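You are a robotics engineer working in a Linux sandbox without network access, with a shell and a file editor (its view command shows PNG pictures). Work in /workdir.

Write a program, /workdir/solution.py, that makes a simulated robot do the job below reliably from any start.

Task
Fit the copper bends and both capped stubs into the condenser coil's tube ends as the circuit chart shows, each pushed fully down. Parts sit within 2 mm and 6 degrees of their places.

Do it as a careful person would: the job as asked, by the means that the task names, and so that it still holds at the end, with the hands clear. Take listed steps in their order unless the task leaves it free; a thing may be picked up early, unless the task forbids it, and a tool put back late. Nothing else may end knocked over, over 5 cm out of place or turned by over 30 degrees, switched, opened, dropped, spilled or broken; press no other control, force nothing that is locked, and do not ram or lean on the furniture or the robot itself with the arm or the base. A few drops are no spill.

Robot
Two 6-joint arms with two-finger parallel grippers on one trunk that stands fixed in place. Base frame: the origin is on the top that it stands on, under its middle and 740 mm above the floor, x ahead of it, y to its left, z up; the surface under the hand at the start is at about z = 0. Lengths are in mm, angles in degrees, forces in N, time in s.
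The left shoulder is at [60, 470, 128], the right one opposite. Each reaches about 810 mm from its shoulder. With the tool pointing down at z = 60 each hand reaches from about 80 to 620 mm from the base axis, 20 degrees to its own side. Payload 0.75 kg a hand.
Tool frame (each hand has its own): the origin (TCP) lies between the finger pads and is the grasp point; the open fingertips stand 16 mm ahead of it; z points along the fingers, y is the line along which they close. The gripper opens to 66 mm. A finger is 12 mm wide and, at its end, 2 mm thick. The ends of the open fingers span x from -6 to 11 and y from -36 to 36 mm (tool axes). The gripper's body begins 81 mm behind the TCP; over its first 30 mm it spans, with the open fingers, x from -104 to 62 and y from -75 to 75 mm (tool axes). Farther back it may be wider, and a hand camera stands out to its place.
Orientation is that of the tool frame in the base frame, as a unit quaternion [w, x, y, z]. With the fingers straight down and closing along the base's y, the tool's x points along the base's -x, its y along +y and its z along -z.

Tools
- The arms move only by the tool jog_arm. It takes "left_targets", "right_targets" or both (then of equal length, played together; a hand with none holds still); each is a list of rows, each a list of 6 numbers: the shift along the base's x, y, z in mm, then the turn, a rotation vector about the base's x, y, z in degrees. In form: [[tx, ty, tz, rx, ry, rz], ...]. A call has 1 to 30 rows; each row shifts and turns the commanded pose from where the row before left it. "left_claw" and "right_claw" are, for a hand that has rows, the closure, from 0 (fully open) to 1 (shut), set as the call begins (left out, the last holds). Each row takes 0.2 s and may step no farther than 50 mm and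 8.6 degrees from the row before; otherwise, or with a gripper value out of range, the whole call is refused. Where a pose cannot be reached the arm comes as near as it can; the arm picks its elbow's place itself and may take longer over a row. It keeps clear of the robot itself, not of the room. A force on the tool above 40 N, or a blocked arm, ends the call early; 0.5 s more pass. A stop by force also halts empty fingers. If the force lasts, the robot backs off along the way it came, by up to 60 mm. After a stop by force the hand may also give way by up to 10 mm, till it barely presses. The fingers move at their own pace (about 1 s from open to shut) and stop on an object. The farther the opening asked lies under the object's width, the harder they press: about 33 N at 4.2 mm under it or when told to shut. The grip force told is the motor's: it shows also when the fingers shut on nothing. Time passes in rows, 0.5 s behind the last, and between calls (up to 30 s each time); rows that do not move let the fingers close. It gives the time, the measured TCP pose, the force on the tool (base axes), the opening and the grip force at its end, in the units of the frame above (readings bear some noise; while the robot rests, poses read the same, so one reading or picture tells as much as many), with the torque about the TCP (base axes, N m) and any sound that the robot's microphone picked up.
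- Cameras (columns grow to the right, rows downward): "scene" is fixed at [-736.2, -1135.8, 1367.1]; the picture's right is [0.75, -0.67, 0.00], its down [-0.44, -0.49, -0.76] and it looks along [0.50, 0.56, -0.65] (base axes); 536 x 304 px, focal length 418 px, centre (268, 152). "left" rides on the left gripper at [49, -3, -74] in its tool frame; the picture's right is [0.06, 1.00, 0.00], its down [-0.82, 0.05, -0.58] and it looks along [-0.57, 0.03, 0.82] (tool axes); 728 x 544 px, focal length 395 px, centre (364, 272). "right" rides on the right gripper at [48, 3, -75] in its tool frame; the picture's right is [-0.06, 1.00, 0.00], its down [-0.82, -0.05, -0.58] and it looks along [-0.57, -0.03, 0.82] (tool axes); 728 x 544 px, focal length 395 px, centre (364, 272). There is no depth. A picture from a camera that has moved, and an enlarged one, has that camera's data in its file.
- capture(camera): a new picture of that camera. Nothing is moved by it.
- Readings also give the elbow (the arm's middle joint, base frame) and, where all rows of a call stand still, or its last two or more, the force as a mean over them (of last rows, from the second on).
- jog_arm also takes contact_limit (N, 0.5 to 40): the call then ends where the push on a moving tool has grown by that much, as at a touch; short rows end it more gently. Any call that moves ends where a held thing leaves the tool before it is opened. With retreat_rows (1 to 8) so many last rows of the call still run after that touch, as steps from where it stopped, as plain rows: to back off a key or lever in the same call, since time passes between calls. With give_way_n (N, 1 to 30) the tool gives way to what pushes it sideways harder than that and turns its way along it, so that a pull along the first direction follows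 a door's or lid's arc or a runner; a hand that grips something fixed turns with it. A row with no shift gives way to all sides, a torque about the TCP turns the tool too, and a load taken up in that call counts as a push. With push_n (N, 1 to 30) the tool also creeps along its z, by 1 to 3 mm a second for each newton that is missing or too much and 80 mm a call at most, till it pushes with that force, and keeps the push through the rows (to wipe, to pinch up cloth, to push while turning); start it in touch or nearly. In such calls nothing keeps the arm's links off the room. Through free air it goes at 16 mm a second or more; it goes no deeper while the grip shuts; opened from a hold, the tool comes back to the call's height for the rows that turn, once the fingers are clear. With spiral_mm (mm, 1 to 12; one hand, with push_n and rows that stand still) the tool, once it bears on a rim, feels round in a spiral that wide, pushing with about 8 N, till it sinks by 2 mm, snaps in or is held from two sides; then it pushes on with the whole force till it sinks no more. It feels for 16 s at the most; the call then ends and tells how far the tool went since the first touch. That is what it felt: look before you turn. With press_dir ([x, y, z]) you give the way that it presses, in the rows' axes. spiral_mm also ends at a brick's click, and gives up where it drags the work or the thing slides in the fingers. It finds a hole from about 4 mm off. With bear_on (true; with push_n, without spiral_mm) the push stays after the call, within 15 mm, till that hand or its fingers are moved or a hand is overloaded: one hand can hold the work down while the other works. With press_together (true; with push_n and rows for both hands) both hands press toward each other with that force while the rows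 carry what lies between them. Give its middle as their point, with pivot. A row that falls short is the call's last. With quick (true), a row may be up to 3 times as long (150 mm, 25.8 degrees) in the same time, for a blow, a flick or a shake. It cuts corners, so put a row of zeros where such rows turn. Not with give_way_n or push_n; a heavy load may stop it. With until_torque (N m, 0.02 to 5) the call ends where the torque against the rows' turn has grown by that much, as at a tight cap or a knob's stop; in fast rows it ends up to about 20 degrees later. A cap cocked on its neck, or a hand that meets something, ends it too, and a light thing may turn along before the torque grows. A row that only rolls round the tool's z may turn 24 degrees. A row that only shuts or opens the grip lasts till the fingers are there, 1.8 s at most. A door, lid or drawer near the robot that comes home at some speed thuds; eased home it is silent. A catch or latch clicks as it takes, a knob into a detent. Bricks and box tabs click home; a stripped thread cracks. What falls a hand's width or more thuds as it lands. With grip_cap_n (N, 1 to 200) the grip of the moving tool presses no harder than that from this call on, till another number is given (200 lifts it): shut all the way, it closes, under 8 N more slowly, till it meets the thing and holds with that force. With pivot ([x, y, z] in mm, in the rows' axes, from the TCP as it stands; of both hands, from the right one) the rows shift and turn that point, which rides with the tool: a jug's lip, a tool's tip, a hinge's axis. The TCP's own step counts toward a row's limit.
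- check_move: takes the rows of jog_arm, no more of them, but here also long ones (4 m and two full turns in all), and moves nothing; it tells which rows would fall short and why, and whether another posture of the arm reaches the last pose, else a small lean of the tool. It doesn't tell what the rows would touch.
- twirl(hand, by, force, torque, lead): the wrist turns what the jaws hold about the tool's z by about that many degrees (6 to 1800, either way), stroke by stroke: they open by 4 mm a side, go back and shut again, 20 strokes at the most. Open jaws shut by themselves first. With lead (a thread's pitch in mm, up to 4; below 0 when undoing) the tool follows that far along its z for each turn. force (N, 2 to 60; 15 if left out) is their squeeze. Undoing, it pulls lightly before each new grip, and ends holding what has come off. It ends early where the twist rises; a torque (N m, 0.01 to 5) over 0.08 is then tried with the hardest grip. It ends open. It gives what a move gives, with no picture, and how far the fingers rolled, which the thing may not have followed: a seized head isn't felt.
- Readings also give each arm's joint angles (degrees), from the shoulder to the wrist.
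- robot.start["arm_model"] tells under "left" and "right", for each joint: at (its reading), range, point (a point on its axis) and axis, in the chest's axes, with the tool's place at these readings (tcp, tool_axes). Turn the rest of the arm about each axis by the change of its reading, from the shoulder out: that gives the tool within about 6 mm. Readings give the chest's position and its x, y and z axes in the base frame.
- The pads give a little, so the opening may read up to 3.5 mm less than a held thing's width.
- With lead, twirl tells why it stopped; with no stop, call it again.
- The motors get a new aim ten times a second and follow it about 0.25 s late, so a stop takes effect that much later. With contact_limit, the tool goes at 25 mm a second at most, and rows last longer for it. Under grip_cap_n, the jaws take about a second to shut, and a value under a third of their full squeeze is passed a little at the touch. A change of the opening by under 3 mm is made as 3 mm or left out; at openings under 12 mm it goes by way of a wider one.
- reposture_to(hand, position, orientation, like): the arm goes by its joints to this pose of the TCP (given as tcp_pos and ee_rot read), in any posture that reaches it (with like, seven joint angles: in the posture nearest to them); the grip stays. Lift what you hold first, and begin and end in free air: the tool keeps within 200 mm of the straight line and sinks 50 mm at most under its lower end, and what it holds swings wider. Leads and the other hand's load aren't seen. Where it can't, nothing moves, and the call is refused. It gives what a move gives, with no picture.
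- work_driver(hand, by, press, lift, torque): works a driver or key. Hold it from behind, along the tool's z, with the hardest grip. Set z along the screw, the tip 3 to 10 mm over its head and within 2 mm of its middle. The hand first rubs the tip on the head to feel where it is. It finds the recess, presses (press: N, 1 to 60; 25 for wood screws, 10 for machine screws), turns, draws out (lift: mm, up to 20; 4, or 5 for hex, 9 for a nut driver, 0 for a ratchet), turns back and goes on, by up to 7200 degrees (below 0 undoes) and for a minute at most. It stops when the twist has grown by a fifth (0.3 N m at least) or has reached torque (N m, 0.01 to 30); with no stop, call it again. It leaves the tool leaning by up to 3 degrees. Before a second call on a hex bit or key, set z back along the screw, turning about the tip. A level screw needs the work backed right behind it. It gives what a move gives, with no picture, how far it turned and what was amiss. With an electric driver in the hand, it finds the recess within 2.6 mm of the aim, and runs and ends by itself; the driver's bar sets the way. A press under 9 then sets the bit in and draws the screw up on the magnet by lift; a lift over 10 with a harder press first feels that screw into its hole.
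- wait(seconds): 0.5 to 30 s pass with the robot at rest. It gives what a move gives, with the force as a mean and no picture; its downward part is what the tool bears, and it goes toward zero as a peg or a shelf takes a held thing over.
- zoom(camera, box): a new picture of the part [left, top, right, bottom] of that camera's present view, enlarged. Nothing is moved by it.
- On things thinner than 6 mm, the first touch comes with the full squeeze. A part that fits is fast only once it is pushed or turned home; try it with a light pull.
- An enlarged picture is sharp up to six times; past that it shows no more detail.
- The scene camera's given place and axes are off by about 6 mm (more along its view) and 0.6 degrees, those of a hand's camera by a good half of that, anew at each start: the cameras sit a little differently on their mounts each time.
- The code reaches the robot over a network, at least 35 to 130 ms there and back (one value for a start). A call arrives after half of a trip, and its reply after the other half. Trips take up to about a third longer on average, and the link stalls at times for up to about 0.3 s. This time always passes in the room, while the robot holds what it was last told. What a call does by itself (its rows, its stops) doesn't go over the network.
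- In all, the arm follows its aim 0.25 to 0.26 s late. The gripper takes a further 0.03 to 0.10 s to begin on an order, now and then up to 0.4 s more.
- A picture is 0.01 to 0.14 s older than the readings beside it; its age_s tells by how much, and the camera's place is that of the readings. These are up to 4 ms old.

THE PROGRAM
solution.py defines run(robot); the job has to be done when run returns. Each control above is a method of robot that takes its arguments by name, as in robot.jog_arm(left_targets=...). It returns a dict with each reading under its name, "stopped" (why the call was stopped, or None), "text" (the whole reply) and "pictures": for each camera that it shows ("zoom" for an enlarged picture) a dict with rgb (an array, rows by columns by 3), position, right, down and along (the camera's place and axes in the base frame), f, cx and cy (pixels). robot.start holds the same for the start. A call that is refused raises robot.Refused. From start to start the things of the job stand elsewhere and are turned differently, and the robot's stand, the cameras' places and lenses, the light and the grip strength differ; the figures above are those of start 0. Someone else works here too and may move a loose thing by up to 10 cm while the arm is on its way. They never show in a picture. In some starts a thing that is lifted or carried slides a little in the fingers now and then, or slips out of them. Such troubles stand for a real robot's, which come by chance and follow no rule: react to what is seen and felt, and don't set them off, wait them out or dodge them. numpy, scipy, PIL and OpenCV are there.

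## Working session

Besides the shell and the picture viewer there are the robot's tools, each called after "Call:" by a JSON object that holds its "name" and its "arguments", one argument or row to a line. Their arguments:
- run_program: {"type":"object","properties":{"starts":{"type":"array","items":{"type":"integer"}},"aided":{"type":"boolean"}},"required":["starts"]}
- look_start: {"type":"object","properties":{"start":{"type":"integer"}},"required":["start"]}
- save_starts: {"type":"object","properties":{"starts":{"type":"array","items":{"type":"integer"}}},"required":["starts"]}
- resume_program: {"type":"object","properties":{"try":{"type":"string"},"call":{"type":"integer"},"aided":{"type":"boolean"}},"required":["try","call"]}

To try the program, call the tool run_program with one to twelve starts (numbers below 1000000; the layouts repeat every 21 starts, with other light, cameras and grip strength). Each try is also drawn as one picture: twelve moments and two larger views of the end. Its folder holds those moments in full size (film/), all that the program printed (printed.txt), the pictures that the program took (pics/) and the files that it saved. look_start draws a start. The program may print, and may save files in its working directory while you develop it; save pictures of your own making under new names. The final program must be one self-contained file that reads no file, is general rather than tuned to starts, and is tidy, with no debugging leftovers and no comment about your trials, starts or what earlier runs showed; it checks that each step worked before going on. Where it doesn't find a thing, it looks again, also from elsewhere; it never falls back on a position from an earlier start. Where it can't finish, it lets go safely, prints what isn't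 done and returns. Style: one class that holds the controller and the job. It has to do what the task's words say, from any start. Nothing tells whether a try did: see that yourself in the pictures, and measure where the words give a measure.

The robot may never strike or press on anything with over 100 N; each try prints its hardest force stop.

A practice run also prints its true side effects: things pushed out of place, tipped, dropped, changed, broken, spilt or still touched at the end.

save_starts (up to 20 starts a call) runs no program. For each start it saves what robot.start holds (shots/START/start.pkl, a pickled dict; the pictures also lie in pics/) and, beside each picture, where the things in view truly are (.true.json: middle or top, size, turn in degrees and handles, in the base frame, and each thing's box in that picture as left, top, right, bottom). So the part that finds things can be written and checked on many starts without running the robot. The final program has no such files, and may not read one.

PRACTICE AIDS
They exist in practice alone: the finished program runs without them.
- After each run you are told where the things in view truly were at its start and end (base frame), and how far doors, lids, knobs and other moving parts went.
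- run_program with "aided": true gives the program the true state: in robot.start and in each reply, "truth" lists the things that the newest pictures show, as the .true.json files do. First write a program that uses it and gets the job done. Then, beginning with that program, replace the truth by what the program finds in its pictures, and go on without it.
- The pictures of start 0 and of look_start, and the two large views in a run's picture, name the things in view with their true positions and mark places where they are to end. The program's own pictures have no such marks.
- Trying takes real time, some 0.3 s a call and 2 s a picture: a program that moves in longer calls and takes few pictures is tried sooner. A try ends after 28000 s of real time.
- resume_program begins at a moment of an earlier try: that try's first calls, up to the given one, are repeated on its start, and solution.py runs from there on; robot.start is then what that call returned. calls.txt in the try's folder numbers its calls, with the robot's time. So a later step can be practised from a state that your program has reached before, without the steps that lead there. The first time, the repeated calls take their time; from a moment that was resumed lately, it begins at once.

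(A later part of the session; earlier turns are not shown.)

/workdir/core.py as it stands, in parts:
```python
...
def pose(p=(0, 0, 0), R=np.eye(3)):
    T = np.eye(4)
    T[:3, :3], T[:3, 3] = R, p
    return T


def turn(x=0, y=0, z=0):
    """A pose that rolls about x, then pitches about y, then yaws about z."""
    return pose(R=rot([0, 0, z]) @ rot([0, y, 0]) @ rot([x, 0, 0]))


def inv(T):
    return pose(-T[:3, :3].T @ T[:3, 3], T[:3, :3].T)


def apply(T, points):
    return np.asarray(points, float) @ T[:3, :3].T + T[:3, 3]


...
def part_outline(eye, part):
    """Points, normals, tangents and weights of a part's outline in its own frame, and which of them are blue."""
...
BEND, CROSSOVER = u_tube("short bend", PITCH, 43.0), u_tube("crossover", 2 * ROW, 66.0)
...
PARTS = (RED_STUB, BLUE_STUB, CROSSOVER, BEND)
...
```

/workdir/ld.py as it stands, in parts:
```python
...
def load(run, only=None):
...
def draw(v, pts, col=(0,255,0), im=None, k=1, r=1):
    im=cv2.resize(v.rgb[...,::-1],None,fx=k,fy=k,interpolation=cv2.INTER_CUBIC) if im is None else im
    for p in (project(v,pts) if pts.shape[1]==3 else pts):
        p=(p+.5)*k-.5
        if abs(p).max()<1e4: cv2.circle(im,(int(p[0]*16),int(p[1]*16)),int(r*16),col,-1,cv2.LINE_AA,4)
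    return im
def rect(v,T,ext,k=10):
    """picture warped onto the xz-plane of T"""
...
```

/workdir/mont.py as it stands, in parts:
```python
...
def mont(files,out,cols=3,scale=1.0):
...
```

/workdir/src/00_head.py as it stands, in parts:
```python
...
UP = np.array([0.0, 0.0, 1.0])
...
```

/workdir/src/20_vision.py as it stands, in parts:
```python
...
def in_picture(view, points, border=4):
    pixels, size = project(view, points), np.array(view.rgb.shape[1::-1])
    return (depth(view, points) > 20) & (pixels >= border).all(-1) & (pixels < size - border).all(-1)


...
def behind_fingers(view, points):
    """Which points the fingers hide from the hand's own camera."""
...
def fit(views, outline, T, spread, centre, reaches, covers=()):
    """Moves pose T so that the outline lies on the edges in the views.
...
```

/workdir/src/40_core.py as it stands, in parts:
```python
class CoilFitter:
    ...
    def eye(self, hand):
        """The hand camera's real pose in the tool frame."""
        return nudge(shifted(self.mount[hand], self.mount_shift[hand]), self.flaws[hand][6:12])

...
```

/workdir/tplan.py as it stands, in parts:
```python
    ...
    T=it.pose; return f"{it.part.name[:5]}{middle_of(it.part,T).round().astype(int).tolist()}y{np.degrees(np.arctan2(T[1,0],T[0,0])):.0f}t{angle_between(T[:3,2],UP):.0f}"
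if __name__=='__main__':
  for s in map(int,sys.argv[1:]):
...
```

```bash
cd /workdir; cat runs/009_start7/log.txt
```

```text
bearings True 10 [283.15 -49.82 138.5 ] {'left': array([ 1.18, -0.44, -0.02, -3.29, -0.49, -3.92,  0.13,  0.41,  0.08, -0.09, -0.15, -0.1 ,  0.02,  0.04, -0.1 ,  0.01,  0.05,  0.04,  0.02]), 'right': array([-0.86, -0.46,  0.29,  2.86, -1.21, -0.53,  1.16,  0.19, -0.08,  0.23, -0.33, -0.04,  0.09,  0.11, -0.11,  0.02, -0.08,  0.03,  0.74])} {'left': array([-0.6,  0. , -1.8]), 'right': array([ 3.2, -2.2, -3.8])} 37.342334270477295
survey 33 8.902269840240479 [('red stub', array([ 120., -312.,   41.]), np.float64(0.78)), ('crossover', array([ 168., -304.,   49.]), np.float64(0.79)), ('short bend', array([216., -31.,  20.]), np.float64(0.61)), ('short bend', array([214., -82.,   6.]), np.float64(0.65)), ('short bend', array([213.,  64.,  20.]), np.float64(0.66)), ('short bend', array([148., 115.,  35.]), np.float64(0.59)), ('short bend', array([97., -8., 35.]), np.float64(0.58)), ('short bend', array([ 32., -98.,  20.]), np.float64(0.6)), ('blue stub', array([119., 211.,  41.]), np.float64(0.59)), ('short bend', array([ 22., 168.,  20.]), np.float64(0.5)), ('short bend', array([ 82., 277.,  20.]), np.float64(0.39))]
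38  refine (np.int64(65), np.float64(0.74), array([-0.82, -0.93, -1.88, -0.98,  0.54,  1.83]))
38  refine (np.int64(70), np.float64(0.68), array([-0.44, -0.09, -0.3 , -3.29,  4.1 , -3.7 ]))
38  refine (np.int64(54), np.float64(0.56), array([-2.76, -2.02, -1.85, -3.  ,  2.11,  1.26]))
plan [ 84.69 273.12  22.84] 0.3302641290795649 True
   TRUTH insp short copper bend [81.0, 275.0, 22.0] -163.0 0 [0.0, 43.0]
41  refine (np.int64(85), np.float64(0.9), array([ 1.44,  0.14, -0.59,  1.38, -2.06,  0.12]))
46 picked t 99.6 F [-0.1, -1.1, -6.9] w 9.6 at [ 91.88 275.42  78.53] 
held [-1.24 -0.19 -2.39  0.28 -0.29 -0.07]
hold True [-1.84  2.4  -3.67 -2.81 -5.85  0.54]
   TRUTH held short copper bend [81.0, 276.0, 62.0] -165.0 3 [40.0, 84.0]
travel True
coil True 1.8931894249810186 (np.int64(138), np.float64(0.965034965034965))
bias [-0.19 -0.07  0.31 -0.03  0.01  0.06]
hold True [ -3.1    2.52  -3.35  -3.05 -10.     0.44]
55 above t 109.6 F [-4.5, 5.0, -5.0] w 9.6 at [282.67 102.1  146.59] ('miss', array([ 0.25, -0.02, 17.79]), array([-0.27, -0.15, -0.09]))
coil True 0.9647341078517796 (np.int64(110), np.float64(0.88))
bias [ 0.19 -0.04  0.1  -0.02 -0.01  0.07]
hold True [ -3.11   2.54  -3.57  -3.05 -10.25   0.38]
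59 above t 112.0 F [-0.2, -1.0, 2.8] w 9.6 at [282.81 102.08 145.43] ('miss', array([-0.17, -0.11, 16.83]), array([-0.11,  0.14,  0.38]))
   TRUTH above short copper bend [280.0, 102.0, 166.0] -150.0 2 [143.0, 188.0]
60 push5 t 114.6 F [0.0, -1.1, 7.2] w 9.7 at [283.51 102.07 126.15] ('miss', array([ 0.53, -0.12, -2.45]), array([-0.42,  0.04,  0.73]))
time_s: 114.6
left_tcp_pos: [289.6, 108.7, 158.4]
left_ee_rot: [-0.057, -0.222, 0.973, -0.036]
left_force: [0.0, -1.1, 7.2]
left_mean force: [1.46, -1.15, 6.78]
left_torque: [0.25, 0.04, 0.0]
left_width: 9.7
left_finger_force: 32.4
left_joint angles: [54.0, 13.3, 0.0, 86.2, 7.8, 79.3, 78.3]
left_elb
   TRUTH push short copper bend [280.0, 102.0, 147.0] -150.0 0 [125.0, 168.0]
62 push10 t 117.4 F [1.8, -0.6, 13.5] w 9.6 at [283.55 101.9  125.76] ('miss', array([ 0.56, -0.3 , -2.83]), array([-0.53,  0.01,  0.74]))
time_s: 117.4
left_tcp_pos: [289.6, 108.6, 158.0]
left_ee_rot: [-0.057, -0.222, 0.973, -0.037]
left_force: [1.8, -0.6, 13.5]
left_mean force: [1.47, -0.61, 13.43]
left_torque: [0.1, 0.02, 0.01]
left_width: 9.6
left_finger_force: 33.1
left_joint angles: [54.0, 13.3, 0.0, 86.4, 7.9, 79.1, 78.3]
left_e
   TRUTH push short copper bend [280.0, 102.0, 147.0] -150.0 0 [125.0, 168.0]
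64 push20 t 120.1 F [-1.0, 2.9, 22.8] w 8.2 at [283.19  99.63 119.57] ('miss', array([ 0.21, -2.57, -9.03]), array([-1.5 , -0.36,  0.85]))
time_s: 120.1
left_tcp_pos: [288.8, 107.0, 151.7]
left_ee_rot: [-0.056, -0.221, 0.972, -0.046]
left_force: [-1.0, 2.9, 22.8]
left_mean force: [0.36, 0.79, 19.92]
left_torque: [0.2, 0.17, -0.03]
left_width: 8.2
left_finger_force: 32.8
left_joint angles: [54.1, 13.0, 0.0, 88.1, 8.2, 76.6, 77.9]
left_e
   TRUTH push short copper bend [280.0, 102.0, 147.0] -150.0 1 [125.0, 169.0]
66 push30 t 122.9 F [-3.8, 4.2, 33.9] w 5.0 at [279.51  95.82  99.33] ('miss', array([ -3.48,  -6.38, -29.27]), array([-1.92, -0.39,  0.96]))
time_s: 122.9
left_tcp_pos: [284.7, 103.6, 131.4]
left_ee_rot: [-0.057, -0.22, 0.973, -0.05]
left_force: [-3.8, 4.2, 33.9]
left_mean force: [-2.37, 3.51, 26.54]
left_torque: [0.42, -0.15, 0.09]
left_width: 5.0
left_finger_force: 33.1
left_joint angles: [54.7, 13.7, 0.0, 91.0, 8.6, 72.6, 77.7]
left_e
   TRUTH push short copper bend [280.0, 102.0, 147.0] -150.0 0 [125.0, 168.0]
68 open t 128.7 F [-2.1, 1.2, 25.5] w 17.6 at [282.59  90.93 100.25] ('miss', array([ -0.4 , -11.27, -28.34]), array([-3.16, -1.18,  0.93]))
70  refine (np.int64(72), np.float64(0.81), array([ 0.69, -0.35, -1.3 ,  0.22, -0.53,  0.05]))
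   TRUTH end short copper bend [280.0, 102.0, 147.0] -150.0 0 [125.0, 168.0]
72 STOP stopped in row 3 (left hand): the force on the tool passed its limit at 49 N (the readings are from after the stop); the commanded pose is now the mea
74 STOP stopped in row 3 (left hand): the force on the tool passed its limit at 42 N (the readings are from after the stop); the commanded pose is now the mea
77  refine (np.int64(108), np.float64(0.91), array([ 1.23, -1.2 ,  3.14, -0.03, -0.11, -4.23]))
77  refine (np.int64(108), np.float64(0.91), array([  1.36,   3.69,  -1.02, -10.68,  10.44,   0.77]))
77  refine (np.int64(108), np.float64(0.91), array([ -1.21,   0.74,  -1.02,  10.64, -10.61,   0.79]))
plan [ 25.11 168.34  23.64] 0.5075839083689933 True
   TRUTH insp short copper bend [21.0, 168.0, 22.0] 46.0 0 [0.0, 43.0]
81  refine (np.int64(87), np.float64(0.92), array([ 0.02, -0.57, -2.48,  1.26, -1.28,  0.29]))
85 picked t 166.4 F [-1.0, -0.8, -6.1] w 9.8 at [ 26.71 169.86  78.93] 
held [ 1.21  0.28 -1.43 -0.2   0.41 -0.08]
hold False [ 1.21  0.28 -1.43 -0.2   0.41 -0.08]
   TRUTH held short copper bend [21.0, 168.0, 62.0] 46.0 5 [39.0, 84.0]
travel True
coil True 0.37184904663327095 (np.int64(62), np.float64(0.8266666666666667))
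bias [-0.13  0.07  0.22  0.    0.01 -0.  ]
hold True [-0.25 -0.4  -3.64  1.91 -3.41 -0.56]
91 above t 174.2 F [4.5, -8.0, -0.6] w 9.6 at [298.93  55.48 144.46] ('miss', array([-0.34,  0.69, 15.73]), array([-0.2 ,  0.08, -0.31]))
coil True 0.03912602580371816 (np.int64(64), np.float64(0.8648648648648649))
bias [ 0.01 -0.07  0.04 -0.01 -0.01 -0.01]
hold True [-0.52 -0.46 -3.7   2.07 -5.26 -0.8 ]
98 above t 179.6 F [-2.8, 4.6, -0.8] w 9.6 at [298.95  55.01 144.42] ('miss', array([-0.44,  0.36, 15.89]), array([-0.12,  0.12,  0.02]))
   TRUTH above short copper bend [297.0, 56.0, 164.0] 89.0 8 [139.0, 189.0]
99 push15 t 182.2 F [1.1, -1.5, 17.5] w 9.2 at [299.06  51.16 126.13] ('miss', array([-0.34, -3.49, -2.41]), array([-1.42, -0.65,  0.33]))
time_s: 182.2
left_tcp_pos: [299.8, 60.3, 159.0]
left_ee_rot: [-0.02, -0.67, 0.742, -0.031]
left_for
   TRUTH push short copper bend [296.0, 55.0, 147.0] 90.0 0 [125.0, 168.0]
101 push30 t 185.0 F [-2.2, 2.9, 29.7] w 6.3 at [299.48  49.17 111.22] ('miss', array([  0.09,  -5.48, -17.32]), array([-2.55, -1.27,  0.67]))
time_s: 185.0
left_tcp_pos: [299.5, 59.1, 143.9]
left_ee_rot: [-0.023, -0.67, 0.741, -0.042]
left_fo
   TRUTH push short copper bend [297.0, 55.0, 147.0] 90.0 0 [125.0, 168.0]
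103 open t 186.2 F [-3.7, 3.5, 20.4] w 21.5 at [294.54  51.51  99.02] ('miss', array([ -4.85,  -3.14, -29.51]), array([-1.05, -0.51,  0.5 ]))
105  refine (np.int64(77), np.float64(0.84), array([-0.12, -0.26, -1.29,  2.52,  0.42, -0.14]))
   TRUTH end short copper bend [297.0, 55.0, 147.0] 90.0 0 [125.0, 168.0]
109  refine (np.int64(81), np.float64(0.91), array([ 1.06,  0.91, -3.6 , -1.8 ,  0.55, -2.44]))
109  refine (np.int64(93), np.float64(0.85), array([ 0.19, -0.76,  0.9 ,  8.2 , -3.16,  2.62]))
109  refine (np.int64(80), np.float64(0.72), array([ 1.78,  4.35, -1.35,  0.73, -0.82, -2.22]))
plan [148.76 117.68  31.4 ] 0.72936916568679 True
   TRUTH insp short copper bend [146.0, 118.0, 32.0] 72.0 0 [10.0, 53.0]
112  refine (np.int64(86), np.float64(0.9), array([-0.06, -1.68, -0.37, -2.48,  1.15,  0.11]))
118 picked t 211.6 F [0.1, -0.1, -6.2] w 9.5 at [147.   115.64  85.79] 
held [-0.47  0.76 -1.76  0.01  0.   -0.  ]
hold True [-3.81  1.11 -2.87 -0.44 -7.89 -0.1 ]
   TRUTH held short copper bend [145.0, 122.0, 69.0] 72.0 2 [47.0, 91.0]
travel True
coil True 0.24221328972320974 (np.int64(73), np.float64(0.8488372093023255))
bias [-0.12  0.09 -0.17  0.02  0.02 -0.01]
hold True [-3.16  1.69 -4.03 -1.68 -9.01 -0.33]
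127 above t 226.5 F [5.1, -11.1, 1.2] w 9.5 at [266.8   35.48 145.94] ('miss', array([ 0.27, -0.22, 17.6 ]), array([-0.  , -0.05,  0.12]))
coil True 0.541157213574372 (np.int64(72), np.float64(0.8674698795180723))
bias [ 0.14  0.02 -0.22  0.    0.01  0.05]
hold True [-3.17  1.63 -4.14 -1.59 -9.12 -0.25]
130 above t 227.9 F [5.2, -12.7, 2.6] w 9.5 at [266.35  35.29 144.37] ('miss', array([-0.48, -0.31, 16.1 ]), array([-0.27, -0.07, -0.24]))
   TRUTH above short copper bend [264.0, 36.0, 164.0] -90.0 4 [141.0, 188.0]
131 push30 t 230.6 F [0.4, 1.5, 23.7] w 8.1 at [267.86  30.31 119.92] ('miss', array([ 1.02, -5.3 , -8.35]), array([-4.01, -1.64,  0.43]))
time_s: 230.6
left_tcp_pos: [267.0, 40.6, 152.0]
left_ee_rot: [-0.03, -0.668, 0.737, -0.102]
left_fo
   TRUTH push short copper bend [264.0, 35.0, 147.0] -90.0 0 [125.0, 168.0]
133 open t 231.7 F [-0.6, -1.1, 4.1] w 23.7 at [264.06  34.1  100.67] ('miss', array([ -2.78,  -1.5 , -27.6 ]), array([-1.68, -0.57,  0.37]))
135  refine (np.int64(75), np.float64(0.85), array([ 0.2 , -0.27, -1.7 , -0.22,  0.18,  0.22]))
   TRUTH end short copper bend [264.0, 35.0, 147.0] -90.0 0 [125.0, 168.0]
```

View /workdir/runs/009_start7/film.png

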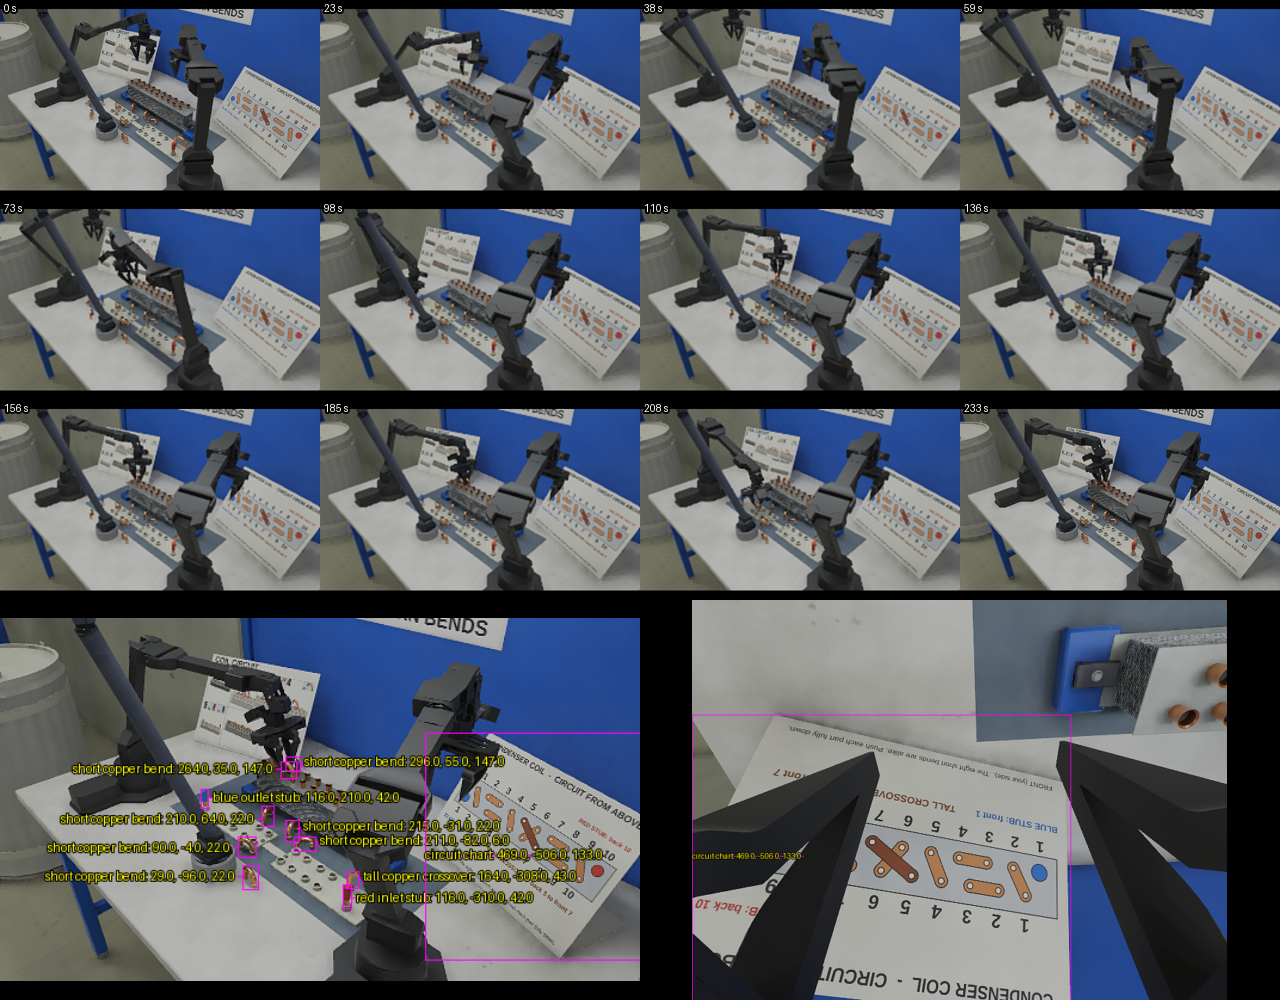

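```bash
cd /workdir && cat > ov.py <<'E'
from ld import *
import sys
def overlay(v):
    im=v.rgb[...,::-1].copy()
    for name,T in getattr(v,'parts',[])[-1:]:
        if T is None: continue
        part=[p for p in PARTS if p.name==name][0]
        P=apply(T,part_outline(apply(inv(T),v.camera[:3,3]),part)[0]); h=behind_fingers(v,P)
        im=draw(v,P[~h],(0,255,0),im,r=1.2); im=draw(v,P[h],(255,0,0),im,r=1.2)
    cv2.putText(im,f'{v.n} {v.hand}',(5,22),0,.8,(0,255,255),2); return im
if __name__=='__main__':
    run=sys.argv[1]; ns=list(map(int,sys.argv[2:])); vs,_=load(run,[]); idx=[k for k,v in enumerate(vs) if v.n in ns]; vs,me=load(run,idx)
    mont([overlay(vs[k]) for k in idx],'tmp/o.png',min(len(idx),3 if len(idx)>4 else 2),0.7 if len(idx)>4 else 1 if len(idx)<3 else .85)
    print([v.n for v in vs])
E
python3 ov.py 009_start7 41 47 50 58 61 70 86 135 88
```

```text
[3, 5, 7, 9, 12, 14, 15, 18, 20, 22, 25, 27, 30, 33, 37, 38, 41, 47, 49, 50, 56, 57, 61, 63, 65, 67, 70, 76, 77, 81, 86, 88, 89, 92, 93, 100, 102, 105, 108, 109, 112, 119, 122, 123, 128, 129, 132, 135]
```

View /workdir/tmp/o.png

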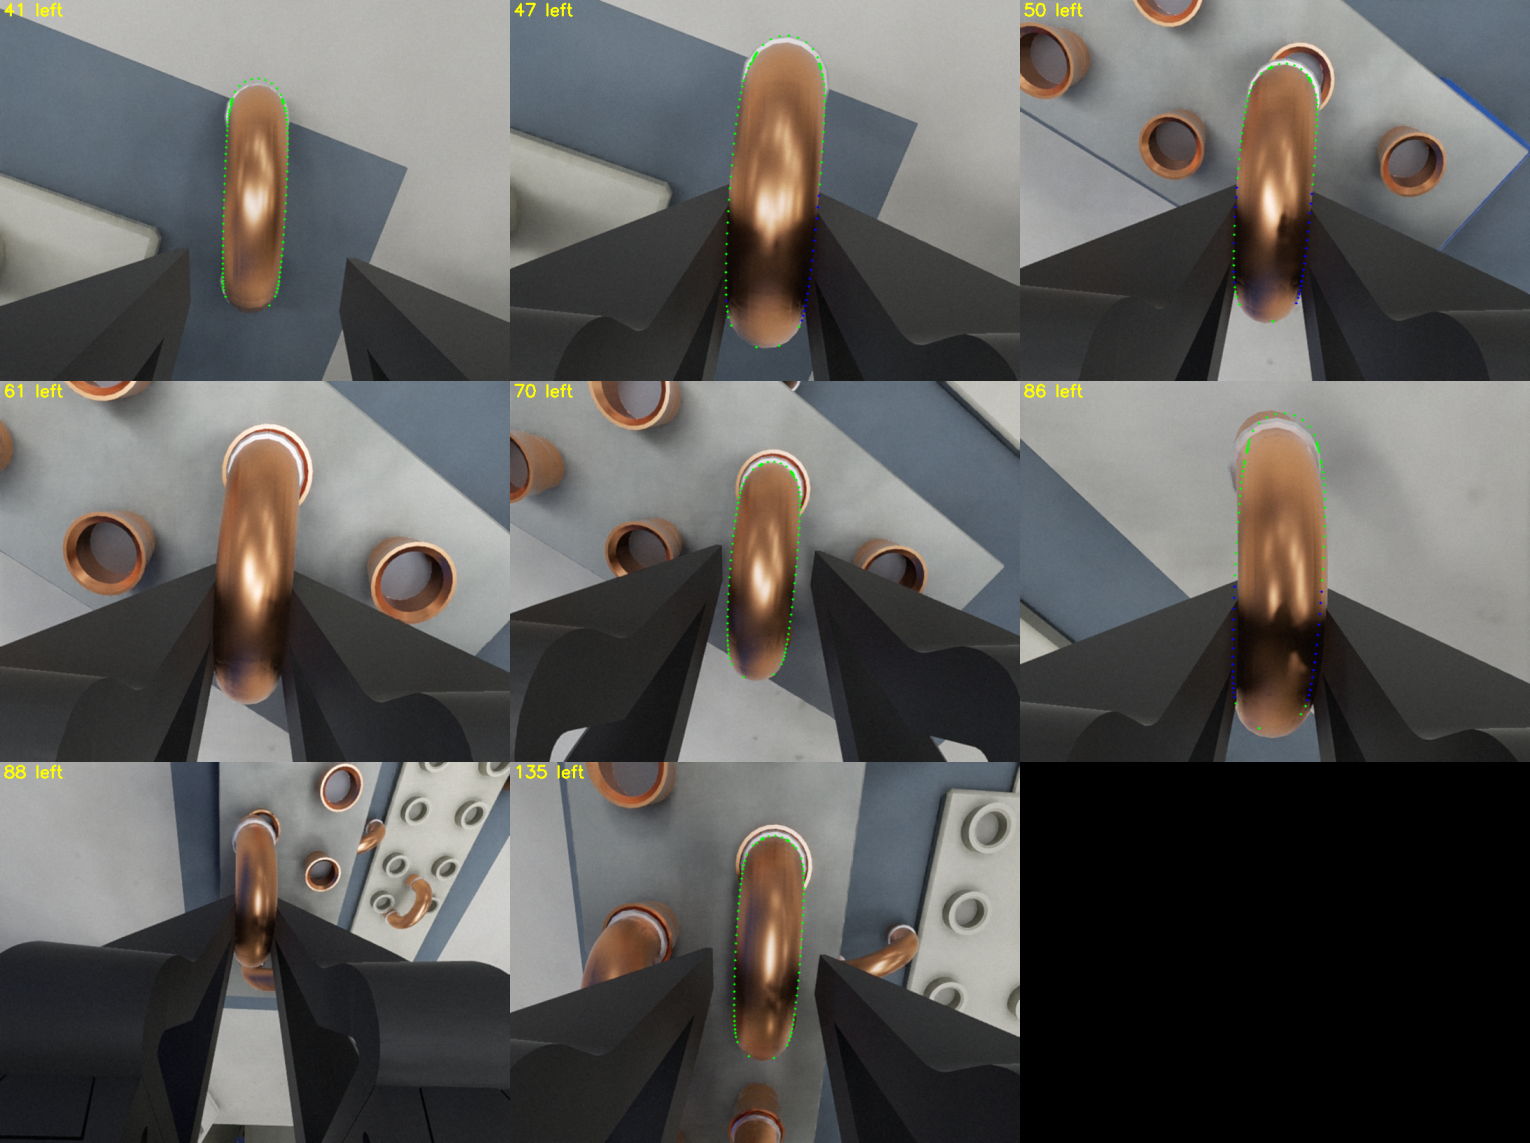

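```bash
cd /workdir && cat > t12.py <<'E'
from ld import *
vs,me=load('009_start7')
ims=[]
for v in vs:
    if v.n in (38,77,109):
        T=v.parts[0][1]; ims.append(rect(v,T,(-32,32,-10,50),10))
vs,me=load('008_start1')
for v in vs:
    if v.f>1000:
        c=np.array([127,345,7.2]); 
        if in_picture(v,c[None],60)[0] :
            v.eye=np.eye(4); v.eye=inv(v.camera)@pose([0,0,900]); v.width=66
            v.eye=pose([49,0,-74]); v.width=400
            T=pose(c)@turn(x=90,z=-62)@pose(-21.5*UP)
            best=None
            for dx in (-16,-8,0,8):
              for dy in (-8,0,8):
                for yaw in (0,180):
                  T0=pose(c+[dx,dy,0])@turn(x=90,z=-62+yaw)@pose(-21.5*UP)
                  r=fit([v],lambda e:part_outline(e,BEND),T0,[8,8,5,3,3,6],c,(6,4,3,2,1,.7))
                  if r and (best is None or r.count>best.count): best=r
            print(v.id,best.count,best.share); ims.append(rect(v,best.pose,(-32,32,-10,50),10))
mont(ims,'tmp/o.png',2,1)
E
python3 t12.py; python3 - <<'E'
import pickle,numpy as np
for s in range(0,23,2):
    st=pickle.load(open(f'/workdir/shots/{s}/start.pkl','rb')); print(s,np.round(st['pictures']['scene']['position']),st['left_tcp_pos'],st['right_tcp_pos'],st['pictures']['left']['f'],st['chest position'])
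E
```

```text
139 116 0.8055555555555556
0 [ -736. -1136.  1367.] [285.8, 36.2, 272.8] [345.1, -299.8, 275.1] 394.6 [0.1, 0.2, 128.0]
2 [-381.  502.  989.] [286.2, 40.0, 273.0] [309.5, -317.0, 315.5] 394.6 [0.0, -0.1, 128.0]
4 [-242. -592. 1062.] [328.3, 129.6, 273.8] [259.4, -125.4, 298.7] 394.6 [-0.0, -0.1, 128.0]
6 [-619. -908. 1539.] [396.3, 470.7, 268.5] [293.2, -196.7, 274.6] 394.6 [-0.0, -0.0, 128.1]
8 [-328.  514. 1094.] [300.6, 469.6, 325.2] [285.2, -386.6, 368.7] 394.6 [0.0, 0.0, 128.1]
10 [-193.  566. 1102.] [396.5, 469.8, 269.4] [369.9, -321.5, 275.0] 394.6 [-0.1, -0.1, 128.1]
12 [-562.  915. 1152.] [326.6, 133.8, 273.7] [320.3, -146.7, 273.6] 394.6 [-0.2, 0.0, 128.2]
14 [-186.  559. 1112.] [300.9, 469.6, 325.0] [305.2, -403.2, 359.0] 394.6 [-0.1, -0.1, 127.9]
16 [-225.  529. 1063.] [396.8, 470.0, 291.3] [356.8, -393.3, 296.9] 394.6 [0.0, 0.1, 128.0]
18 [-329. -199. 1581.] [276.6, 82.1, 273.7] [261.7, -122.5, 299.3] 394.6 [0.2, 0.1, 127.9]
20 [-547.  902. 1119.] [284.3, 46.6, 273.1] [332.4, -253.2, 275.1] 394.6 [-0.2, 0.1, 128.1]
22 [-253. -767.  842.] [280.5, 66.9, 273.6] [305.5, -177.9, 274.8] 394.6 [-0.1, -0.1, 128.2]
```

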